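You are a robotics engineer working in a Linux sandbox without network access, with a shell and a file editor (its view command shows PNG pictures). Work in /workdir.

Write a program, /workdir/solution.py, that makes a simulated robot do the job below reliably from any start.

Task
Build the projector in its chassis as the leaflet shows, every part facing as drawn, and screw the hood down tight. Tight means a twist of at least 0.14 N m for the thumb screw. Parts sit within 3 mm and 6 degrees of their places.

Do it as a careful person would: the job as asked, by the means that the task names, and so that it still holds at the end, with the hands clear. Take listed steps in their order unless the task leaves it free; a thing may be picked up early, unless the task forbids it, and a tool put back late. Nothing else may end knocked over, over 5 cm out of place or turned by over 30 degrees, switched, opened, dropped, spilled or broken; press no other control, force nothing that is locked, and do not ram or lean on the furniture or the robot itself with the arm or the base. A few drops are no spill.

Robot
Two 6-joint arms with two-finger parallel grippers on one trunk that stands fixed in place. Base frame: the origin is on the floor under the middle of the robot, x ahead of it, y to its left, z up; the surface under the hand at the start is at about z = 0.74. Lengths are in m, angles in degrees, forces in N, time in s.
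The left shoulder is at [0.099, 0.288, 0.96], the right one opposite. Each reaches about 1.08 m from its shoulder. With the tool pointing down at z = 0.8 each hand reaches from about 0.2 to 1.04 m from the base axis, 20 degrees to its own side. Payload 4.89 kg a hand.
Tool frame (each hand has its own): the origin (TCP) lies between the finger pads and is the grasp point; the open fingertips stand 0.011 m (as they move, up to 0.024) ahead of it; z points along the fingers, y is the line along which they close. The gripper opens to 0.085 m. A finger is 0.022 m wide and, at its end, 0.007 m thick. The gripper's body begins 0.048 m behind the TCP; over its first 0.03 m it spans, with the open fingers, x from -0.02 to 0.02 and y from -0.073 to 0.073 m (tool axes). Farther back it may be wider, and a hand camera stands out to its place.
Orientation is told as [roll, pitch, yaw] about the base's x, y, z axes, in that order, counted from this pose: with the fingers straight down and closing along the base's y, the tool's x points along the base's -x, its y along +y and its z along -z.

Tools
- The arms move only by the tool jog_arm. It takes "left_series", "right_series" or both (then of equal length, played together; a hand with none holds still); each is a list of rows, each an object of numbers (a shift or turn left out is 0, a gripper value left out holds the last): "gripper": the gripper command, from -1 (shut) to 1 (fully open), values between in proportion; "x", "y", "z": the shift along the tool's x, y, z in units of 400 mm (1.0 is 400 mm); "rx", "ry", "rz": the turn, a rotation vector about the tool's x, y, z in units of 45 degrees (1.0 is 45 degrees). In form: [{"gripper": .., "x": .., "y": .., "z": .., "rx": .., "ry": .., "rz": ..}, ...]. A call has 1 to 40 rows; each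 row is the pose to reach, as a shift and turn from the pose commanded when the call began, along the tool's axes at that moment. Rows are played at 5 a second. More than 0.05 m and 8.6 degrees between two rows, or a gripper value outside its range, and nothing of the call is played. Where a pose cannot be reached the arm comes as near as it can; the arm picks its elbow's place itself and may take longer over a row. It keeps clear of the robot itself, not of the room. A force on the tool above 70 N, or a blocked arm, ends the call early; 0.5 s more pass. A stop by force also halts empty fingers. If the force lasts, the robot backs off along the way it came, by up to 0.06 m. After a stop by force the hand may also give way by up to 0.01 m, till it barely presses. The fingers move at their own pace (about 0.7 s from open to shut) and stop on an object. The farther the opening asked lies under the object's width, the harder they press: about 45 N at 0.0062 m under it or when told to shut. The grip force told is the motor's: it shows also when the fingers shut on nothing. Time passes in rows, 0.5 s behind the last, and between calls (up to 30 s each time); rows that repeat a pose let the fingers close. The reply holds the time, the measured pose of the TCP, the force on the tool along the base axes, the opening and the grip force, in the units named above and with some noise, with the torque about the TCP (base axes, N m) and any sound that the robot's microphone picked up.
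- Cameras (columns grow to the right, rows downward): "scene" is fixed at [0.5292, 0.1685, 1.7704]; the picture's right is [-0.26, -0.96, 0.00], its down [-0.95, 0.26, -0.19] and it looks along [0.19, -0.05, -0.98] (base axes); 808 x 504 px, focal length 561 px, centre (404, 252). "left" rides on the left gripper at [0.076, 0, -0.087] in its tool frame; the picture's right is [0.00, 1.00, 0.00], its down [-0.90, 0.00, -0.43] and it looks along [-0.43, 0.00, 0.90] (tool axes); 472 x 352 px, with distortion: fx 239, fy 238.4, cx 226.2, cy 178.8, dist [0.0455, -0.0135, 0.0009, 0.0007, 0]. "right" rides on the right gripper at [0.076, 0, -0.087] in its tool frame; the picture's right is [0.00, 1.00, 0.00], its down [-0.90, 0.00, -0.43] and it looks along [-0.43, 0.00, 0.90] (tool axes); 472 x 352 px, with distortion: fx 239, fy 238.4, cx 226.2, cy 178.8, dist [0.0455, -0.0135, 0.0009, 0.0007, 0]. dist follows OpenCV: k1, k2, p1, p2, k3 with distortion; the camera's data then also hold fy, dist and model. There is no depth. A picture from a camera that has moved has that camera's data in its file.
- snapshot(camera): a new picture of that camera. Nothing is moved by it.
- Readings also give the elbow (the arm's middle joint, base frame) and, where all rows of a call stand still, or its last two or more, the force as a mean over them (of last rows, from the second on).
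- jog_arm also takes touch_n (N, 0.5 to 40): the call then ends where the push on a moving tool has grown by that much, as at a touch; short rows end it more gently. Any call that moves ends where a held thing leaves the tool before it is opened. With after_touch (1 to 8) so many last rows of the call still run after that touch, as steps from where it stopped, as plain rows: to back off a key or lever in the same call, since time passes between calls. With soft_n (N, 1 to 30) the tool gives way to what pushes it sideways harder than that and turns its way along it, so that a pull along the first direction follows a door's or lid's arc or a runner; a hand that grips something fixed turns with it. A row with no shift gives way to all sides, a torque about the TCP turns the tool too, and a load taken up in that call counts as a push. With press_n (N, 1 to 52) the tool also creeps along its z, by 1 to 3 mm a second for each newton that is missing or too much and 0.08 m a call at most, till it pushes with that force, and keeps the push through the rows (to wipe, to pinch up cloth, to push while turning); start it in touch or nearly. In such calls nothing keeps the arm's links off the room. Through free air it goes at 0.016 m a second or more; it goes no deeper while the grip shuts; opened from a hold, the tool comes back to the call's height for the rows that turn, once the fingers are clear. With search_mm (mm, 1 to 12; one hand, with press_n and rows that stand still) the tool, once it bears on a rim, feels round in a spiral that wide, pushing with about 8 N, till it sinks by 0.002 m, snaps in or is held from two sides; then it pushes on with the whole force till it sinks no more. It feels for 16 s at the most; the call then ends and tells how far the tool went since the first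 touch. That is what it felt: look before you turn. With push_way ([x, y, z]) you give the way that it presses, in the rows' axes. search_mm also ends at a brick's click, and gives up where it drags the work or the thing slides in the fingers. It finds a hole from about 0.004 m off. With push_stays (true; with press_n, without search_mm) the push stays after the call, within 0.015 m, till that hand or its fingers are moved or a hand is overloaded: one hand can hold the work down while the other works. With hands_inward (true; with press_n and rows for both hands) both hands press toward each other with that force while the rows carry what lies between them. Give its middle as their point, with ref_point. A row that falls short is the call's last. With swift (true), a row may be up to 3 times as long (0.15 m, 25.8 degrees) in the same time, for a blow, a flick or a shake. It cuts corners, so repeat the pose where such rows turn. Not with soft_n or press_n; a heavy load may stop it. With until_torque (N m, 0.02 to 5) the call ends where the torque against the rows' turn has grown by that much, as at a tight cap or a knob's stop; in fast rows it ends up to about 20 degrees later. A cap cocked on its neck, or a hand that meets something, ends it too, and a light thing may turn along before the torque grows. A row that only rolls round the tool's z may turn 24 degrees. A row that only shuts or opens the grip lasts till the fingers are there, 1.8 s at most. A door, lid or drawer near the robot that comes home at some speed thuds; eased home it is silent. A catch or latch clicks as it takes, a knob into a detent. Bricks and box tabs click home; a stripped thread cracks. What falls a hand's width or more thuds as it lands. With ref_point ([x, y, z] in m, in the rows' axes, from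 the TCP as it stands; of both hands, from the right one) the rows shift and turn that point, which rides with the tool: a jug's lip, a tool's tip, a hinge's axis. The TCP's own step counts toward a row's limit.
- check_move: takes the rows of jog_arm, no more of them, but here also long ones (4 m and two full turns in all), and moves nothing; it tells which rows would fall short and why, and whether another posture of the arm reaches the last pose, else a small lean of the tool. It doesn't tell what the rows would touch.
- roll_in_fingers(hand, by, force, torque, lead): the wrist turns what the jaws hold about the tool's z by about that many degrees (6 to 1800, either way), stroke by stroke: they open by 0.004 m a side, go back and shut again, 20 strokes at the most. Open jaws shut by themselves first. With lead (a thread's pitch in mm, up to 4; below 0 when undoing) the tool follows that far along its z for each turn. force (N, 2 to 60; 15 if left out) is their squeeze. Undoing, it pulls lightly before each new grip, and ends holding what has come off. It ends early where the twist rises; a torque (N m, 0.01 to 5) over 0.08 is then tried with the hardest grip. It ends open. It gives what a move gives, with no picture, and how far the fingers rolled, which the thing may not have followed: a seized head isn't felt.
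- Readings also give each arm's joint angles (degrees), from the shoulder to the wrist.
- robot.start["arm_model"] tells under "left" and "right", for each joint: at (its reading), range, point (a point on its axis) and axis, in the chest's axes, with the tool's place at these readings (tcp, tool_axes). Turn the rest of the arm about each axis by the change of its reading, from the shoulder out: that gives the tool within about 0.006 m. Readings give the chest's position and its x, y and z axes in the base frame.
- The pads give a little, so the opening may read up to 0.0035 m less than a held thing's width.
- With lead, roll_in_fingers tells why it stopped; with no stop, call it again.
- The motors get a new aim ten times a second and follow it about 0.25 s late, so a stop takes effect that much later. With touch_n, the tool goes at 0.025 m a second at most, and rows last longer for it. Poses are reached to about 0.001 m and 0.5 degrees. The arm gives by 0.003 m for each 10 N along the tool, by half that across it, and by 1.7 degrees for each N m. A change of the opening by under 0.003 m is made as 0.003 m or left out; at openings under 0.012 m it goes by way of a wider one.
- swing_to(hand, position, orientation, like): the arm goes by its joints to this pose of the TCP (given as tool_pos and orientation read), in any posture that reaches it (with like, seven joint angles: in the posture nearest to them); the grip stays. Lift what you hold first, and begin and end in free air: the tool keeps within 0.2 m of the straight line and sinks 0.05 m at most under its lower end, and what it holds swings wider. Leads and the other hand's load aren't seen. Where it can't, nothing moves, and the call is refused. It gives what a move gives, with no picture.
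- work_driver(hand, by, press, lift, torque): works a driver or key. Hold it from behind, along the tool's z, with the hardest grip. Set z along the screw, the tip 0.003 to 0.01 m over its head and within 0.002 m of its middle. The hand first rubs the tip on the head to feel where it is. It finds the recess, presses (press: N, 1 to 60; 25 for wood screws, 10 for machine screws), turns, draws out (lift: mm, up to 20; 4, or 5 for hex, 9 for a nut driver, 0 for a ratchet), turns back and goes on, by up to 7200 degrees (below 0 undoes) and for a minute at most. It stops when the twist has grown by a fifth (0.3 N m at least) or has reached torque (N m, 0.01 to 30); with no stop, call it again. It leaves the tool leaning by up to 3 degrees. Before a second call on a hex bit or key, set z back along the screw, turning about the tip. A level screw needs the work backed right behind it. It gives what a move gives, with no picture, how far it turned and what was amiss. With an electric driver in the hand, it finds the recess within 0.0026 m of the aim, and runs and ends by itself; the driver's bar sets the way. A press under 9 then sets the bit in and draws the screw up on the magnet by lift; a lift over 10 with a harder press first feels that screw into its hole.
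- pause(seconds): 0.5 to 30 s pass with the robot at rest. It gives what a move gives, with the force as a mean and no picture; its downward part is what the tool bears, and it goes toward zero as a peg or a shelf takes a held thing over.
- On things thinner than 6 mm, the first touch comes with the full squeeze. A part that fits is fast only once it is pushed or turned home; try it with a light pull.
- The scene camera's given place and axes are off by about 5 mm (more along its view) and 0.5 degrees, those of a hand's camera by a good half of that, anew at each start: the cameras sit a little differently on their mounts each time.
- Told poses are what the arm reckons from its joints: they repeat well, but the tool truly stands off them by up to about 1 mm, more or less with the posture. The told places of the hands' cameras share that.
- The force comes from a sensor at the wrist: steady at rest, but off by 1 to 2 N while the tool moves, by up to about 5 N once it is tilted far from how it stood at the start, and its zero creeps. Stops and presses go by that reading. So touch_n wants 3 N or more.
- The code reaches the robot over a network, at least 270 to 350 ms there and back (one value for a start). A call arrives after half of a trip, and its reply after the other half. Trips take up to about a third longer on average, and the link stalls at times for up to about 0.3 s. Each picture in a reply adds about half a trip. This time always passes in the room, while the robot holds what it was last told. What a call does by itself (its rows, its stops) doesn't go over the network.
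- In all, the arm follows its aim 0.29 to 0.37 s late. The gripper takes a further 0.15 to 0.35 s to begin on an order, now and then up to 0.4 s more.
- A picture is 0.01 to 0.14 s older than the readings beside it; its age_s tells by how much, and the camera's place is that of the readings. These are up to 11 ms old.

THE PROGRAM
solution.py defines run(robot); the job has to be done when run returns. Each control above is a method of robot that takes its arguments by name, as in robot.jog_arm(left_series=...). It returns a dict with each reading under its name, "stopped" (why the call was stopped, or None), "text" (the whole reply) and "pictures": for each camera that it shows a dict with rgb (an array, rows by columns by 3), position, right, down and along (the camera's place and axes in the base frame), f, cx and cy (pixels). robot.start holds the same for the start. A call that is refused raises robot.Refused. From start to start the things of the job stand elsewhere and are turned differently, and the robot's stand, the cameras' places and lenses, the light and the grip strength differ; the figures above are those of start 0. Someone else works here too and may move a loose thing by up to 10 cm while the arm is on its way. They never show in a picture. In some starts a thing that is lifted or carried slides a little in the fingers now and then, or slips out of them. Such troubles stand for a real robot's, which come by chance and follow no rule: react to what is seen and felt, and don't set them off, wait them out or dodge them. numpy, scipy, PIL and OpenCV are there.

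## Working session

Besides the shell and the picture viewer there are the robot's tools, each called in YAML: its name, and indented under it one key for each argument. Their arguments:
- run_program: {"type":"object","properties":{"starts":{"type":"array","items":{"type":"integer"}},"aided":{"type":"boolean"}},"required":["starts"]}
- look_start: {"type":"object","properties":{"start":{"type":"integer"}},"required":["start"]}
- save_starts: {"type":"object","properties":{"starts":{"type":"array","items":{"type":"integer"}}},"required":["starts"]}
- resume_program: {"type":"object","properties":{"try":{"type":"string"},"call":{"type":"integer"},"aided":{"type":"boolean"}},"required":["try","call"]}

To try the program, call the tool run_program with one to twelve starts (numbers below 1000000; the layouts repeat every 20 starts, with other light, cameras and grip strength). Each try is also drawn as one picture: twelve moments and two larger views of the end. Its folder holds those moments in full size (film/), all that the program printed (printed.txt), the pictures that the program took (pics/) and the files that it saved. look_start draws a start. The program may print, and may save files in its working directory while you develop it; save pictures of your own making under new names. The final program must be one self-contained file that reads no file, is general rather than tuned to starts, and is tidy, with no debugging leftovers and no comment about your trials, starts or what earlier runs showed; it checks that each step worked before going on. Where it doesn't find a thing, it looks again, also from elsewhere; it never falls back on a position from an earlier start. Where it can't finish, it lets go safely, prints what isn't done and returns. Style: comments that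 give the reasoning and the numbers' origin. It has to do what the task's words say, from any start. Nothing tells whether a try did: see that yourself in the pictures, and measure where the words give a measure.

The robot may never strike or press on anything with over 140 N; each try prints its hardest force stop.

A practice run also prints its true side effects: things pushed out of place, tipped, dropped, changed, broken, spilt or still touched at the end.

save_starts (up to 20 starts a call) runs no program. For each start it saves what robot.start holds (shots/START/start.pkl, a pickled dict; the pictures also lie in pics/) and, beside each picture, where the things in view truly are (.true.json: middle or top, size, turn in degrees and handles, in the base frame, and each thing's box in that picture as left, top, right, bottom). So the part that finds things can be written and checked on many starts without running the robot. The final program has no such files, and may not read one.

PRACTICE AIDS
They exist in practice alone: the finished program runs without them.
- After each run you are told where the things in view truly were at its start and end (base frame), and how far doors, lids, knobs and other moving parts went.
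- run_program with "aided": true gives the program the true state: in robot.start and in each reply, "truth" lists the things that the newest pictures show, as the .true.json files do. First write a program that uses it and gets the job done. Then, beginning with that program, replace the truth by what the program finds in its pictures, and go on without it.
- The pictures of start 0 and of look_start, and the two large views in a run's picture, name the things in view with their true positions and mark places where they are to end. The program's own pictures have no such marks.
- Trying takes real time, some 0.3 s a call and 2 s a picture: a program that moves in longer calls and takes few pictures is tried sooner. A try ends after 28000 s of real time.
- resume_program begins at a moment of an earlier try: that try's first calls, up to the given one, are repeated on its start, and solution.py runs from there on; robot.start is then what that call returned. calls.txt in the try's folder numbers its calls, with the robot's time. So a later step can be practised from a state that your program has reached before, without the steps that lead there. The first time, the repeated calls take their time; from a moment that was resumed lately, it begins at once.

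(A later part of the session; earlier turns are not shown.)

View /workdir/dev/out/m.png

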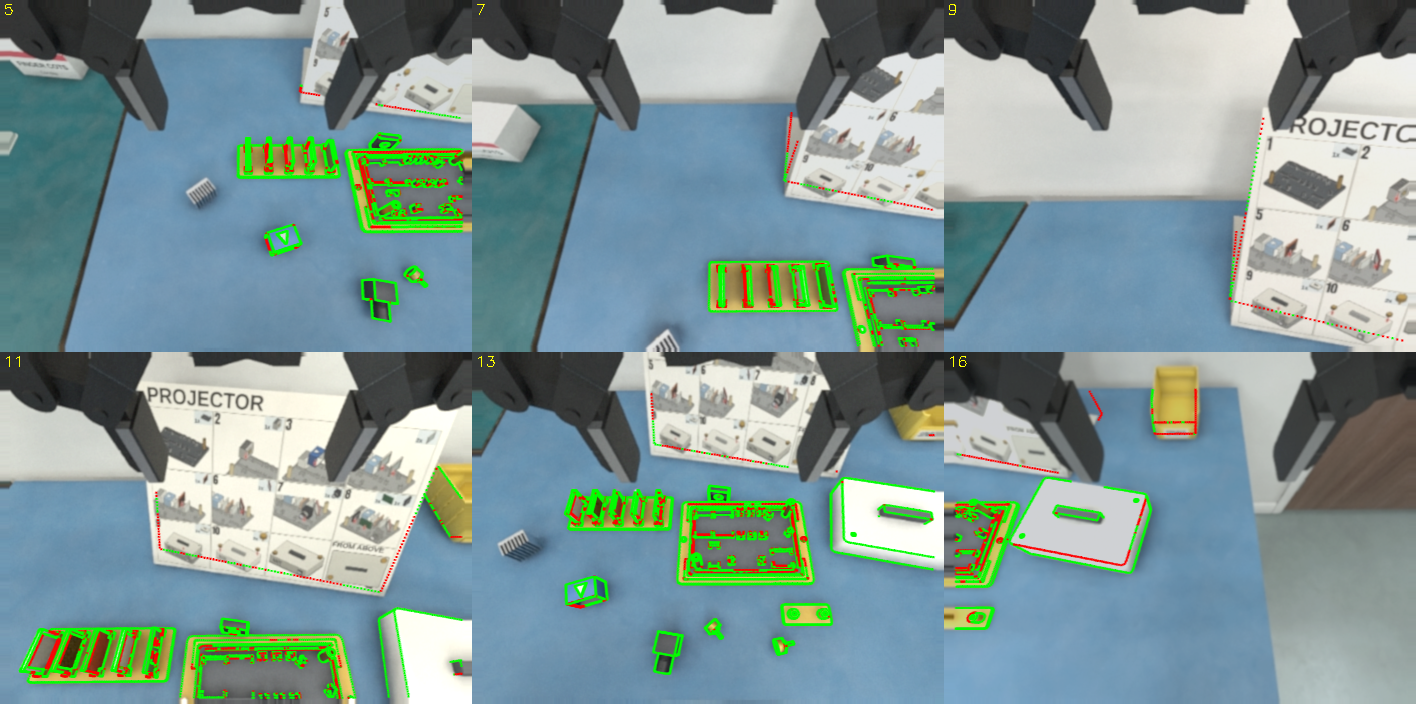

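```bash
cd /workdir/dev; cat s2.py; grep -n -i "leaflet\|BIN" src/*.py | cut -c1-170; for d in /workdir/runs/0{14,15,16,17,18,19,20,21,24}_*; do grep -m1 "seen.*leaflet" $d/log.txt | sed -e 's/.*ERR/ERR/' | tr '\n' ' '; done
```

```text
"""Benchmark of the survey spotting on recorded tries."""
from off import *
import time
from multiprocessing import Pool
def truth(t,key):
    out={}
    for r in t.rec[:30]:
        for x in r[2].get('truth') or []:
            if key in x['name']: out[tuple(x['centre'])]=x
    return list(out.values())
def one(a):
    run,seed=a; sol.LOT.bit_generator.state=np.random.default_rng(seed).bit_generator.state
    t=Try(run); ks=sorted(t.states); w=t.world
    t.state(min(k for k in ks if t.states[k][4].get('lamp') is not None)); views=[t.view(n) for n in ks[:10]]
    things=[x for x in [w.stand]+w.loose if x.kind in (STAND,LAMP,FUNNEL,LENS,FAN,SCREW)]; old=w.stand.pose
    for x in things: x.pose=None
    t.scout.survey=lambda *a:(out.append('AGAIN'),[])[1]; t0=time.process_time(); out=[]; sh=[]
    c=t.scout.contest
    def contest(*a): r=c(*a); sh.append(r[0].share); return r
    t.scout.contest=contest
    try: t.scout.spot(things,views,.65)
    except Setback as e: out.append(str(e))
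    for th in things[1:]:
        if th.pose is None: continue
        mid=carry(th.pose,(th.shape.corners.max(0)+th.shape.corners.min(0))/2)
        d=min(np.linalg.norm(np.array(x['centre'])*1000-mid) for x in truth(t,th.name.split()[-1]))
        if d>4: out.append('%s off %.0f'%(th.name,d))
    print(run,seed,'%.0fs'%(time.process_time()-t0),'min share %.2f'%min(sh),out,flush=True)
if __name__=='__main__':
    runs=[d for a in sys.argv[2:] for d in sorted(glob.glob('/workdir/runs/'+a+'*'))]
    Pool(2).map(one,[(r,s) for r in runs for s in range(int(sys.argv[1]))],1)
src/00_head.py:1:"""Builds the projector of the leaflet in its chassis and screws the hood down.
src/20_things.py:13:    'bin': ((170, 140, 50, 0.35, 0.15, 0.05), (150, 120, 40, 0.35, 0.15, 0.05)),
src/20_things.py:149:LEAFLET = Kind([prism([(-96, 0), (96, 0), (48, 264)], 420, 'print', axis=0)], spacing=6)
src/20_things.py:150:BIN = Kind([prism([(0, -70), (0, 70), (65, 70), (65, -40), (33, -70)], 95, 'bin', axis=1)], spacing=4)
src/50_arm.py:113:        self.leaflet, self.stand, self.bin = Thing('leaflet', LEAFLET), Thing('stand', STAND), Thing('bin', BIN)
src/50_arm.py:114:        # The parts stand in the order of the leaflet's steps.
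src/50_arm.py:122:        self.things = [self.jig, self.chassis, self.rack, self.leaflet, self.stand, self.bin, *self.loose]
src/50_arm.py:137:            # The leaflet stands at the back of the table; behind it comes the wall.
src/50_arm.py:138:            back = 1350 if self.leaflet.pose is None else carry(self.leaflet.pose, LEAFLET.shape.corners)[:, 0].max()
src/50_arm.py:165:            for some in itertools.combinations(near[:4], count):
src/60_scout.py:5:HIGH = 1080     # a hand at this height clears the leaflet, the tallest thing on the table
src/60_scout.py:125:        It surveys again from elsewhere for those still missing. Only the bin may be absent.
src/60_scout.py:136:            missing = [thing.name for thing in things if thing.pose is None and thing is not self.world.bin]
src/60_scout.py:240:        tall = [world.leaflet, world.hood, world.bin]
ERR(2.8 2.4 -0.5 yaw 0 tilt 0/0) ERR(-2.0 -3.1 4.1 yaw 0 tilt 0/0) ERR(-1.3 2.4 2.7 yaw -0 tilt 0/0) ERR(1.1 -1.6 3.6 yaw -0 tilt 0/0) ERR(-6.2 0.7 6.8 yaw -0 tilt 0/0) ERR(-0.7 -2.3 2.0 yaw -0 tilt 0/0) ERR(-0.3 -0.3 0.9 yaw -0 tilt 0/0) ERR(6.6 -2.1 -0.0 yaw 0 tilt 0/0) ERR(0.8 2.5 1.9 yaw -1 tilt 0/0) ERR(3.6 -0.6 4.4 yaw -0 tilt 0/0) ERR(-1.2 -2.2 4.4 yaw 0 tilt 0/0) ERR(1.5 -3.7 0.2 yaw -1 tilt 0/0) ERR(-0.4 2.4 7.6 yaw 0 tilt 0/0) ERR(-3.6 -1.3 6.0 yaw -0 tilt 0/0) ERR(-1.5 -0.9 4.5 yaw 0 tilt 0/0) ERR(5.6 2.5 -2.5 yaw -0 tilt 0/0) ERR(-1.8 -3.4 5.7 yaw -1 tilt 0/0) ERR(4.1 -2.2 4.2 yaw 0 tilt 0/0) ERR(-0.8 -0.1 5.8 yaw 0 tilt 0/0) ERR(0.4 -2.2 2.6 yaw -1 tilt 0/0) ERR(0.1 -0.5 0.7 yaw -0 tilt 0/0) ERR(-3.7 -3.8 4.8 yaw -0 tilt 0/0) ERR(2.1 0.4 2.0 yaw -0 tilt 0/0) ERR(-0.7 -3.1 2.1 yaw 1 tilt 0/0) ERR(0.4 -1.4 -2.4 yaw 0 tilt 0/0) ERR(1.1 1.2 3.9 yaw -1 tilt 0/0) ERR(2.0 -0.6 4.6 yaw 0 tilt 0/0) ERR(-1.6 -0.4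 0.9 yaw -0 tilt 0/0) ERR(-1.8 -0.6 11.4 yaw -0 tilt 0/0) ERR(4.3 0.7 1.4 yaw 0 tilt 0/0) ERR(-4.7 -3.7 7.9 yaw -0 tilt 0/0) ERR(1.4 2.2 3.3 yaw -0 tilt 0/0) ERR(-1.4 -1.7 2.9 yaw -0 tilt 0/0) ERR(-2.3 -0.5 5.2 yaw -0 tilt 0/0) ERR(1.1 -0.4 0.4 yaw 0 tilt 0/0) ERR(15.7 2.8 -0.8 yaw -3 tilt 0/0) ERR(-0.3 2.2 2.5 yaw -1 tilt 0/0) ERR(1.2 2.1 3.5 yaw -0 tilt 0/0) ERR(-1.9 -3.4 5.8 yaw -1 tilt 0/0) ERR(4.3 -2.3 4.2 yaw 0 tilt 0/0) ERR(-1.0 -0.1 6.0 yaw -0 tilt 0/0) ERR(0.4 -2.2 2.5 yaw -1 tilt 0/0) ERR(0.2 -0.4 0.6 yaw -0 tilt 0/0) ERR(1.7 1.1 1.1 yaw 0 tilt 0/0) ERR(-0.2 -1.3 2.7 yaw -0 tilt 0/0) ERR(-1.5 -0.2 3.4 yaw -0 tilt 0/0) ERR(-1.5 -3.4 5.6 yaw -1 tilt 0/0) ERR(4.4 -2.3 3.9 yaw 0 tilt 0/0) ERR(-1.1 -0.1 5.9 yaw -0 tilt 0/0) ERR(0.2 -2.1 2.4 yaw -1 tilt 0/0) ERR(2.3 0.1 1.7 yaw 0 tilt 0/0) ERR(-0.8 -3.3 2.3 yaw 1 tilt 0/0) ERR(1.9 -0.4 4.6 yaw 0 tilt 0/0) ERR(-4.8 -3.5 8.0 yaw -0 tilt 0/0) ERR(5.6 -1.7 4.9 yaw 0 tilt 0/0) ERR(-0.0 -0.3 -0.2 yaw -0 tilt 0/0) ERR(-0.4 -0.7 -0.8 yaw -0 tilt 0/0) ERR(6.0 0.5 2.6 yaw -2 tilt 0/0) ERR(11.0 2.6 -2.2 yaw 3 tilt 0/0) ERR(3.4 -3.1 0.5 yaw 0 tilt 0/0) ERR(-0.0 1.9 4.2 yaw -0 tilt 0/0) ERR(1.9 2.9 2.9 yaw -0 tilt 0/0) ERR(-1.5 2.7 4.7 yaw 0 tilt 0/0) ERR(-4.0 0.9 3.3 yaw -0 tilt 0/0) ERR(-5.8 -0.1 9.6 yaw 0 tilt 0/0) ERR(3.4 1.4 2.1 yaw -0 tilt 0/0) ERR(0.2 -1.4 -2.4 yaw 0 tilt 0/0) ERR(-1.4 -1.6 2.8 yaw -0 tilt 0/0) ERR(4.5 2.5 -4.8 yaw -0 tilt 0/0) ERR(1.6 0.2 0.8 yaw 1 tilt 0/0) ERR(8.4 0.4 -1.6 yaw -1 tilt 0/0) ERR(3.2 2.9 3.1 yaw -0 tilt 0/0) ERR(2.0 2.0 4.2 yaw -1 tilt 0/0) ERR(3.1 1.7 1.9 yaw -0 tilt 0/0) ERR(25.5 -5.4 0.6 yaw -4 tilt 0/0) ERR(2.6 -1.6 -1.0 yaw 0 tilt 0/0) 
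```

```bash
cd /workdir/dev; cat src/20_things.py; cat harness.py
```

```text
# ---------------------------------------------------------------------------
# What the things look like
# ---------------------------------------------------------------------------

# Colours are those of pictures scaled so that the table has its colour below. Each paint has two
# tints: for faces that look up, and for upright ones, which get less light. A tint is the usual
# RGB and the scatter of its `looks`. A mirror may show anything, so its paint counts as unknown.
PAINTS = {
    'unknown': ((100, 100, 100, 1.00, 0.50, 0.50), (100, 100, 100, 1.00, 0.50, 0.50)),
    'table': ((90, 130, 160, 0.18, 0.04, 0.02), (90, 130, 160, 0.18, 0.04, 0.02)),
    'gripper': ((50, 50, 50, 0.50, 0.06, 0.02), (43, 44, 42, 0.50, 0.06, 0.02)),
    'yellow': ((194, 160, 70, 0.16, 0.10, 0.04), (128, 106, 47, 0.26, 0.25, 0.08)),
    'bin': ((170, 140, 50, 0.35, 0.15, 0.05), (150, 120, 40, 0.35, 0.15, 0.05)),
    'chassis': ((75, 78, 78, 0.22, 0.04, 0.02), (42, 44, 44, 0.35, 0.04, 0.02)),
    'brass': ((160, 132, 50, 0.32, 0.25, 0.09), (85, 66, 22, 0.36, 0.28, 0.10)),
    'steel': ((188, 192, 185, 0.27, 0.07, 0.02), (78, 90, 98, 0.33, 0.17, 0.03)),
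    'dark': ((32, 35, 37, 0.50, 0.10, 0.03), (32, 35, 37, 0.50, 0.10, 0.03)),
    'white': ((235, 238, 225, 0.18, 0.04, 0.02), (140, 145, 139, 0.32, 0.07, 0.02)),
    'print': ((200, 200, 184, 0.30, 0.04, 0.02), (200, 200, 184, 0.30, 0.04, 0.02)),
    'black': ((66, 69, 69, 0.23, 0.04, 0.02), (31, 34, 37, 0.23, 0.11, 0.02)),
    'grey': ((97, 101, 102, 0.25, 0.04, 0.02), (67, 70, 69, 0.27, 0.06, 0.02)),
    'blue': ((84, 130, 191, 0.18, 0.06, 0.02), (42, 74, 118, 0.24, 0.11, 0.02)),
    'orange': ((215, 126, 63, 0.16, 0.14, 0.05), (114, 62, 25, 0.29, 0.21, 0.08)),
    'red': ((179, 75, 65, 0.16, 0.12, 0.07), (100, 38, 26, 0.24, 0.18, 0.11)),
    'green': ((62, 118, 76, 0.16, 0.09, 0.07), (40, 67, 37, 0.22, 0.20, 0.08)),
    'ribbed': ((170, 170, 160, 0.25, 0.08, 0.03), (92, 95, 87, 0.30, 0.10, 0.03)),
    'screen': ((60, 48, 25, 0.35, 0.20, 0.09), (33, 26, 15, 0.28, 0.30, 0.08)),
    'led': ((230, 200, 60, 0.20, 0.20, 0.07), (140, 122, 40, 0.30, 0.35, 0.12)),
}
PAINT_NUMBER = {name: number for number, name in enumerate(PAINTS)}
UNKNOWN = PAINT_NUMBER['unknown']
TINT_COLOURS, TINT_SCATTER = np.hsplit(np.vstack(list(PAINTS.values())).astype('f4'), 2)

# All sizes below were measured in close pictures and agree with the gripper's readings.
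# Edges are a little rounded, which makes a block look this much smaller than it is.
ROUNDING = 0.5
FLOOR = 10          # the chassis floor over the table, as it lies in its jig
POSTS = ((85, 52), (-85, -52))
RACK_FLOOR, RACK_SLOTS = 4.7, (-80, -40, 0, 40, 80)
HOOD_HEIGHT = 51
PITCH, THREAD_LENGTH = 0.8, 5       # M5; a screw drops into its post till this much is left to turn
HEAD_WIDTH = 22
SCREW_HOME = HOOD_HEIGHT / 2 + 9    # the middle of a tight screw's head over that of the hood

# The seats in the chassis: place, turn, the part's foot and the height of the guides round it.
# The light goes along +x from the lamp to the mirror, and from there along -y through the lens.
SEATS = {
    'lamp': ((-76, 28), 0, (28, 44), 10),
    'funnel': ((-39, 28), 0, (32, 46), 10),
    'first fresnel lens': ((-6, 28), 0, (5, 52), 16),
    'second fresnel lens': ((36, 28), 0, (5, 52), 16),
    'picture panel': ((15, 28), 0, (5, 52), 16),
    'mirror': ((68, 28), 45, (5, 52), 16),
    'lens unit': ((68, -40), 0, (32, 28), 8),
    'board': ((2, -46), 90, (5, 56), 16),
    'fan': ((-56, -34), 0, (12, 40), 10),
}


def block(size, paint):
    return box(*(np.array(size) - ROUNDING), paint)


def guides(frame, foot, height, play, paint):
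    """The two U-shaped guides, with chamfered mouths, that hold the ends of a part."""
    wall, arm, chamfer = 2.5, 5.6, (1.2, 2.5)
    x, y = np.array(foot) / 2 + play

    def section(inner, side):
        return np.array([(inner, 0), (inner + wall, 0), (inner + wall, height),
                         (inner + chamfer[0], height), (inner, height - chamfer[1])]) * (side, 1)

    solids = []
    for end in (1, -1):
        solids.append(prism(section(y, end), 2 * (x + wall), paint, axis=0))
        solids += [prism(section(x, side)[:, ::-1], (end * (y - play - arm), end * (y + wall)), paint, axis=1)
                   for side in (1, -1)]
    return [solid.at(frame) for solid in solids]


def framed(paint, *pane):
    """A plate of 5 x 52 x 44: a pane in a frame of 5 mm bars."""
    return [*pane, *(box(4.7, 51.7, (17 * s, 21.85 * s), paint) for s in (1, -1)),
            *(box(4.7, (21 * s, 25.85 * s), 43.7, paint) for s in (1, -1))]


def turns_about(axis, count):
    return pose(turn=np.outer(np.arange(count) * 360 / count, axis))


HALF_TURNS = pose(turn=[0 * Z, 180 * Z, 180 * X, 180 * Y])
QUARTER_TURNS = pose(turn=Rotation.create_group('O').as_rotvec(degrees=True))
ALL_SIDES = (Z, -Z, X, -X, Y, -Y)

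# A way to grip: between the two faces of a box (centre, size) that lie across one axis,
# of which the pads have to cover at least so many square millimetres.
Clamp = namedtuple('Clamp', 'axis size centre cost cover', defaults=((0, 0, 0), 0, 8))


class Kind:
    """A sort of thing.

    `alike` are the turns that leave it looking the same, `sides` the directions in it that can
    point up while it rests on the table; the first one does when it stands as it should, and
    the first `steady` of them are fit to put it down on.
    """

    def __init__(self, solids, alike=HALF_TURNS[:1], sides=(Z,), clamps=(), spacing=1.5, steady=6):
        self.shape = Shape(solids, spacing)
        self.alike = alike
        self.sides, self.steady = np.array(sides), steady
        self.clamps = clamps

    def resting(self, side):
        """Its pose on a table at z = 0 with that side up."""
        return pose(-Z * (self.shape.corners @ side).min(), turn_onto(side, Z))


def block_kind(solids, size, costs, alike=HALF_TURNS[:1]):
    """A part that can lie on any side and be gripped across any axis."""
    return Kind(solids, alike, ALL_SIDES, [Clamp(axis, size, cost=cost) for axis, cost in enumerate(costs)])


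# The jig is known by the dark chassis in it, for which a patch stands in till that has been found.
JIG = Kind([slab(244, 168, 8, (0, 6), 'yellow'), box(196, 130, (6, 9), 'chassis'),
            *(box(219, (71 * s, 76.5 * s), (6, 10), 'yellow') for s in (1, -1)),
            *(box((104 * s, 109.5 * s), (39.5 * t, 76.5 * t), (6, 10), 'yellow')
              for s in (1, -1) for t in (1, -1)),
            *(rod(4, (6, 9), 'steel', (115 * s, 0)) for s in (1, -1))],
           HALF_TURNS[:2], spacing=3)
CHASSIS = Kind([slab(204, 138, 7.6, (6, FLOOR), 'chassis'),
                *(box(180, (62.5 * s, 63.7 * s), (FLOOR, 17), 'chassis') for s in (1, -1)),
                *(box((95.4 * s, 96.6 * s), 112, (FLOOR, 17), 'chassis') for s in (1, -1)),
                *(rod(6.5, (FLOOR, 58), 'brass', post) for post in POSTS),
                *(rod(3.8, (57, 58.02), 'dark', post) for post in POSTS),
                *(guide for place, turn, foot, height in SEATS.values()
                  for guide in guides(pose((*place, FLOOR), turn * Z), foot, height, 0.5, 'chassis'))],
               spacing=2.5)
RACK = Kind([slab(200, 72, 4, (0, RACK_FLOOR), 'yellow'),
             *(guide for x in RACK_SLOTS
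               for guide in guides(pose((x, 0, RACK_FLOOR)), (5, 56 if x == 80 else 52), 12.2, 0.8, 'yellow'))],
            spacing=2.5)
# The rack as it is first met, with plates in it that have yet to be told apart.
FULL_RACK = Kind(RACK.shape.solids + [box((x - 2.5, x + 2.5), 52, (RACK_FLOOR, 48), 'unknown') for x in RACK_SLOTS],
                 HALF_TURNS[:2], spacing=2.5)
STAND = Kind([slab(80, 32, 4, (0, 3), 'yellow'),
              *(rod(7, (3, 19), 'yellow', (x, 0)) for x in (25, -25)),
              *(rod(3, (18, 19.02), 'dark', (x, 0)) for x in (25, -25))], HALF_TURNS[:2])
LEAFLET = Kind([prism([(-96, 0), (96, 0), (48, 264)], 420, 'print', axis=0)], spacing=6)
BIN = Kind([prism([(0, -70), (0, 70), (65, 70), (65, -40), (33, -70)], 95, 'bin', axis=1)], spacing=4)

# The parts have their origin in the middle and their axes as they stand in an unturned seat.
LAMP = block_kind([box((8, 13.7), 43.6, 42, 'steel'), box((-12.5, 8), 42, 39, 'dark'),
                   *(box((-14, 8), (y - 1, y + 1), 42, 'steel') for y in range(-21, 22, 6)),
                   box((13, 14), 18, (-7.8, 10.2), 'white'), rod(6.2, (13, 14.2), 'led', (0, 1.2), axis=0)],
                  (28, 44, 42), (0.3, 0, 0.3))
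FUNNEL = block_kind([block((32, 46, 43), 'blue'),
                     prism([(-9, 9), (-9, -9), (11.2, 0)], (21, 21.5), 'white'),
                     box((15, 15.8), 42, (-18, 18.3), 'white'), box((-15, -15.8), 15, (-7.2, 8.7), 'white')],
                    (32, 46, 43), (0.6, 0, 0.1))
# Plates are best taken by their edges: that spares the pane and shows it to the hand's camera.
PLATE = (5, 52, 44), (0.5, 0, 0.1)
FRESNEL = block_kind(framed('white', box(3, 48, 40, 'ribbed')), *PLATE, HALF_TURNS)
PANEL = block_kind(framed('orange', box(3, 48, 40, 'screen')), *PLATE, HALF_TURNS)
MIRROR = block_kind(framed('red', box((0, 1.5), 48, 40, 'red'), box((-1.5, 0), 48, 40, 'unknown')),
                    *PLATE, HALF_TURNS[[0, 2]])
CHIPS = (((-16, -2), (-4, 10.5)), ((5, 15), (4, 10.5)), ((6, 14), (-9, -0.5)), ((-18, -2), (-14, -9.5)))
BOARD = block_kind([box(4.7, 55.7, 39.7, 'green'), *(box((2, 2.6), y, z, 'black') for y, z in CHIPS)],
                   (5, 56, 40), (0.5, 0, 0.1))
LENS = Kind([block((31.8, 28, 41), 'black'), rod(11.7, (-13, -38), 'black', (1.5, 0), axis=1),
             rod(11, (13, 13.8), 'dark', (1.5, 0), axis=1)],
            sides=(Z, -Z, X, -X, -Y),
            clamps=[Clamp(0, (32, 28, 41)), Clamp(2, (32, 28, 41), cost=0.1),
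                    Clamp(1, (22, 52, 22), (0, -12, 1.5), 0.4)])
FAN = block_kind([block((12, 40, 40), 'black'), rod(18, 11.6, 'dark', axis=0), rod(7.5, 12, 'grey', axis=0)],
                 (12, 40, 40), (0.5, 0, 0),
                 np.vstack([turns_about(X, 4) @ half for half in HALF_TURNS[:2]]))
HOOD = Kind([slab(203.3, 137.4, 7.1, 50.8, 'white'), box(78, 14.4, (25, 43.2), 'grey'),
             *(rod(2.9, (25, 25.42), 'dark', post) for post in POSTS),
             box((54.3, 81.5), (-68, -68.72), (-25.4, 11), 'dark'),
             *(box((x - 0.9, x + 1.4), (-68, -68.72), (-12.5, 12.7), 'dark') for x in range(-78, -35, 6))],
            clamps=[Clamp(1, (80, 16, 18), (0, 0, 34.5))], spacing=2.5)
# A screw's origin is the middle of its head. It may rest on its rim, on its head, or on rim and tip.
# It is held by its rim, or end to end; then it springs away unless the pads cover all round its axis.
SCREW = Kind([rod(10.7, 11.6, 'brass'), rod(5.8, (-9, -5), 'brass'), rod(2.1, (-22, -9), 'brass')],
             turns_about(Z, 24), (X, -Z, unit(np.array([1.8, 0, 1]))),
             [Clamp(1, (6, HEAD_WIDTH, 12)), Clamp(2, (6, 6, 28), (0, 0, -8), 0.5, 36)],
             spacing=1, steady=1)


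# How much reason there is to look for a thing again.
UNDISTURBED, MAYBE_MOVED, ASTRAY = range(3)


class Thing:
    def __init__(self, name, kind, holder=None, seat=None):
        self.name, self.kind, self.shape = name, kind, kind.shape
        self.holder, self.seat = holder, seat   # what it belongs in, and its pose there
        self.pose = None        # where it was last known to be, in the base frame
        self.state = UNDISTURBED
        self.tumbled = False    # whether it has fallen, and no picture has shown since which side is up
        self.seated = self.tight = False
        self.alarms = 0         # how often a picture has missed it in its place
        self.asides = 0         # how often it was to be moved aside
        self.mishaps = []       # the grips that have failed on it


# ---------------------------------------------------------------------------
# What the robot looks like
# ---------------------------------------------------------------------------

# The opening, the pads' width and the camera's place are those of the robot's description. The other
# sizes of the hand were measured in pictures that one hand's camera takes of the other.
WIDE_OPEN = 85
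PAD_WIDTH, PAD_LENGTH = 22, 37.5
CAMERA_AT = np.array([76, 0, -87])


def fingertip(gap):
    """How far the fingertips stand ahead of the TCP; they swing on links of 57.5 mm."""
    return np.sqrt(57.5 ** 2 - (gap / 2 - 5.6) ** 2) - 33


@lru_cache(None)
def gripper(gap, gape=0):
    """The fingers and the rest of the hand, with the room that they take in opening by `gape` a side."""
    inner, outer, tip = gap / 2, gap / 2 + gape, fingertip(gap)
    root = tip - PAD_LENGTH
    knuckle = np.array([(inner + 1, root), (outer + 14, root), (outer + 28, root - 5.5), (outer + 31, root - 10.5),
                        (61, -65), (66, -92), (35, -95), (7, -85)])
    fingers, body = [], []
    for s in (1, -1):
        fingers += [box(PAD_WIDTH, (s * inner, s * (outer + 7.5)), (root, tip), 'gripper'),
                    box(14, (s * (outer + 7.5), s * (outer + 13.5)), (root, tip - 6), 'gripper')]
        body.append(prism(knuckle * (s, 1), 36, 'gripper', axis=0))
    body += [prism([(21, -48), (-21, -48), (40, -100), (-40, -100)], 30, 'gripper', axis=0),
             rod(38, (-125, -100), 'gripper', sides=12), box((-56, -28), 40, (-120, -82), 'gripper')]
    camera = [box((60, 96), 26, (-116, -80), 'gripper'), box((30, 60), 26, (-125, -100), 'gripper')]
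    return Hand(Shape(fingers, 2), Shape(body + camera, 6), Shape(fingers + body))


Hand = namedtuple('Hand', 'fingers body in_view')
Posture = namedtuple('Posture', 'stretch roll possible links')
FULL_STRETCH = 817      # upper arm and forearm, from the arm model
LINK_RADIUS = 58        # enough to take in the wrist's joint housings


def shoulder_of(side):
    return np.array([60, 420 * side, 960])


def posture(side, tools):
    """How the left (side 1) or right (-1) arm stands for a stack of tool poses.

    The lengths are those of the arm model: the wrist lies 242 behind the TCP, 100 from the
    joint before it, and 134 beside the plane of the upper arm and forearm.
    """
    shoulder = shoulder_of(side)
    along = tools[:, :3, 2]
    wrist = tools[:, :3, 3] - 242 * along - shoulder
    radius = np.maximum(np.hypot(wrist[:, 0], wrist[:, 1]), 135)
    heading = np.arctan2(wrist[:, 1], wrist[:, 0]) + side * np.arcsin(134 / radius)
    across = np.c_[-np.sin(heading), np.cos(heading), 0 * heading]
    link = unit(np.cross(along, across))
    joint = wrist - 100 * link
    forearm = joint + 134 * side * across
    stretch = np.linalg.norm(forearm, axis=1)
    roll = side * np.degrees(np.arctan2(-np.sum(link * tools[:, :3, 1], axis=1),
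                                        -np.sum(link * tools[:, :3, 0], axis=1)))
    # The last joint ends at 175 degrees; an arm drawn in too far would meet itself or the trunk.
    possible = ((stretch < FULL_STRETCH - 3) & (np.abs(roll) < 171)
                & (np.hypot(forearm[:, 0], forearm[:, 1]) > 215) & (wrist[:, 0] > 220))
    links = np.stack([wrist + 90 * along, wrist + 45 * along, wrist, joint, (joint + forearm) / 2,
                      *(forearm * share for share in (1, 0.88, 0.76))], axis=1)
    return Posture(stretch, roll, possible, links + shoulder)
# ---- practice harness ----
import pickle, sys, time, traceback, functools
_LOG=open(OPT.get('log','log.txt'),'w'); _S=dict(n=0,t=0,truth={},pics=0,drops=0); _R=np.random.default_rng()
def log(*a): _LOG.write(f"[{_S['n']:3d} {_S['t']:5.0f}s c{time.process_time():4.0f}] "+' '.join(str(x) for x in a)+'\n'); _LOG.flush()
_print=print
def print(*a): log('PRINT',*a)
def ps(T):
    if T is None: return 'None'
    e=Rotation.from_matrix(T[:3,:3]).as_rotvec(degrees=True); return '(%.1f %.1f %.1f|%.1f %.1f %.1f)'%(*T[:3,3],*e)
NAMES={'lamp':'lamp','funnel':'funnel','fresnel':'fresnel','panel':'panel','mirror':'mirror','unit':'unit','board':'board','fan':'fan','hood':'hood','screw':'screw','chassis':'chassis','leaflet':'leaflet'}
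def truth_of(thing,T=None):
    T=thing.pose if T is None else T
    key=[k for k in NAMES if k in thing.name]
    c=[t for n,ts in _S['truth'].items() if key and key[0] in n for t in ts]
    if not c or T is None: return ''
    mid=carry(T,(thing.shape.corners.max(0)+thing.shape.corners.min(0))/2)
    t=min(c,key=lambda t:np.linalg.norm(np.array(t['centre'])*1000-mid))
    d=mid-np.array(t['centre'])*1000; dy=(np.degrees(np.arctan2(T[1,0],T[0,0]))-t['yaw']+180)%360-180
    return 'ERR(%.1f %.1f %.1f yaw %.0f tilt %.0f/%.0f)'%(*d,dy,angle(T[:3,2],Z),t['tilt'])
class Recorder:
    def __init__(s,robot):
        s.r=robot; s.Refused=robot.Refused; s.start=robot.start; s.f=open('rec.pkl','wb') if OPT.get('rec',1) else None; s.keep('start',{},robot.start)
    def keep(s,name,kw,r):
        tr={}
        for t in r.get('truth') or []: tr.setdefault(t['name'],[]).append(t)
        for n,ts in tr.items():
            old=_S['truth'].get(n,[])
            if len(ts)==1 and ('screw' in n or 'fresnel' in n) and old: ts=ts+[max(old,key=lambda o:np.linalg.norm(np.subtract(o['centre'],ts[0]['centre'])))]
            _S['truth'][n]=ts
        _S['t']=r.get('time',_S['t'])
        if s.f: pickle.dump((name,kw,dict(r)),s.f); s.f.flush()
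    def __getattr__(s,name):
        def call(**kw):
            w=_S.get('w'); a=w and [a for a in w.arms if a.load]
            if a and name=='jog_arm' and len(kw)==1 and _S['drops']<OPT.get('maxdrops',4) and any(k in a[0].load.name for k in OPT.get('only',[''])):
                key=a[0].name+'_series'; rows=kw[key]
                if len(rows)>4 and _R.random()<OPT.get('drop',0)*len(rows)/30:
                    i=_R.integers(len(rows)-2); g=min(1,2*(a[0].gap+14)/85-1); _S['drops']+=1; log('FORCED DROP',a[0].load.name,'row',i,'of',len(rows))
                    r=dict(s.r.jog_arm(**{key:rows[:i]+[dict(x,gripper=g) for x in rows[i:i+4]]})); r['stopped']='the held thing left the tool'; _S['n']+=1; s.keep(name,kw,r); return r
            r=getattr(s.r,name)(**kw); _S['n']+=1; _S['pics']+=name=='snapshot'; s.keep(name,kw,r)
            if name!='snapshot':
                ex=[l for l in r['text'].split('\n') if not l.startswith(('left','right','chest','time'))]
                if ex: log('   reply',name,str(ex).replace('; the commanded pose now lies on the row\'s line, as far along as the tool got','').replace('the force on the tool changed by as much as was asked','touch'))
            return r
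        return call
def trace(owner,name,fmt):
    f=owner[name] if isinstance(owner,dict) else getattr(owner,name)
    @functools.wraps(f)
    def g(*a,**k):
        pre=fmt(*a,**k); next(pre); r=f(*a,**k)
        try: pre.send(r)
        except StopIteration: pass
        return r
    if isinstance(owner,dict): owner[name]=g
    else: setattr(owner,name,g)
def sg(s): return 's%.0f v%.2f e%.2f w%.2f'%(s.score,s.votes,s.share,s.worst)
def _contest(self,thing,best,views,doubt=None):
    b,rival=yield; log('  seen',thing.name,len(views),views[-1].arm.name[0],ps(b.pose),sg(b),'RIVAL' if rival is not None else '','FLIP' if b is not best else '','' if b.sure else 'UNSURE',truth_of(thing,b.pose))
trace(Scout,'contest',_contest)
def _study(self,thing,guess,f=Scout.study):
    try: return f(self,thing,guess)
    except Setback as e: log('  study FAILED',e,ps(guess),truth_of(thing,guess)); raise
Scout.study=_study
def _view(self):
    was={t for t in self.world.loose if t.state}; v=yield; v.n=_S['n']
    for t in self.world.loose:
        if t.state and t not in was: log('  ALARM',t.name,np.round(colour_support(v,t.shape,t.pose,self.world.bodies(t)),2).tolist(),truth_of(t))
    if OPT.get('rec',1): pickle.dump((_S['n'],v.arm.mount,self.world.level,self.world.table and self.world.table.corners,{t.name:t.pose for t in self.world.things},v.arm.load and v.arm.load.name,v.arm.zero),open('states.pkl','ab'))
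trace(Scout,'view',_view)
def _cal(self,arm,*a):
    yield; log('calibrated',arm.name,'mount',ps(arm.mount),'jig',ps(self.world.jig.pose),'chassis',ps(self.world.chassis.pose),truth_of(self.world.chassis))
trace(Scout,'calibrate',_cal)
def _refit(self,thing,views,*a):
    T=thing.pose; yield; log('  refit',thing.name,ps(pose(*difference(T,thing.pose))),truth_of(thing))
trace(Scout,'refit',_refit)
def _plan(world,thing,*a):
    l=yield; log(' plan',thing.name,l.arm.name,'width',l.width,'final' if l.final else 'STOP '+ps(l.goal),'lean %.0f->%.0f'%(angle((thing.pose@l.grip)[:3,2],-Z),angle((l.goal@l.grip)[:3,2],-Z)),'tip',carry(l.grip,[0,0,fingertip(l.width)]).round(1))
trace(globals(),'plan',_plan)
def _hold(self,arm,view):
    h=arm.hold; yield; log('  hold',ps(pose(*difference(h,arm.hold))),truth_of(arm.load))
trace(Builder,'check_hold',_hold)
def _let(self,gape):
    t=self.load
    if t: log('  let go',t.name,'in seat',ps(inverse(t.holder.pose@t.seat)@t.pose),'F',self.reading('contact_force'),'gape',gape,truth_of(t))
    yield
trace(Arm,'let_go',_let)
def _seated(t):
    r=yield
    if apart(t.holder.pose@t.seat,t.pose)[0]<10: log('  seated',r,t.name,ps(inverse(t.holder.pose@t.seat)@t.pose))
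trace(globals(),'is_seated',_seated)
class Done(BaseException): pass
def _stock(self):
    _S['w']=self.world; yield; log('stock level %.1f'%self.world.level,'table',self.world.table.corners[:4,:2].round().tolist())
    for t in self.world.things: log('   ',t.name,ps(t.pose),truth_of(t))
    if OPT.get('stock_only'): raise Done
trace(Scout,'take_stock',_stock)
def _build(self,f=Builder.build):
    try: f(self)
    except Setback: raise
    except Exception: log('CRASH',traceback.format_exc()); raise
Builder.build=_build
_run=run
def run(robot):
    global _R; _R=np.random.default_rng([OPT.get('seed',0),int(abs(sum(robot.start['left_tool_pos'])+robot.start['pictures']['scene']['position'][0])*1e4)])
    try: _run(Recorder(robot))
    except Done: pass
    except Exception: log('CRASH',traceback.format_exc()); _print('CRASH',traceback.format_exc()[-300:])
    log('END pics',_S['pics'])
```

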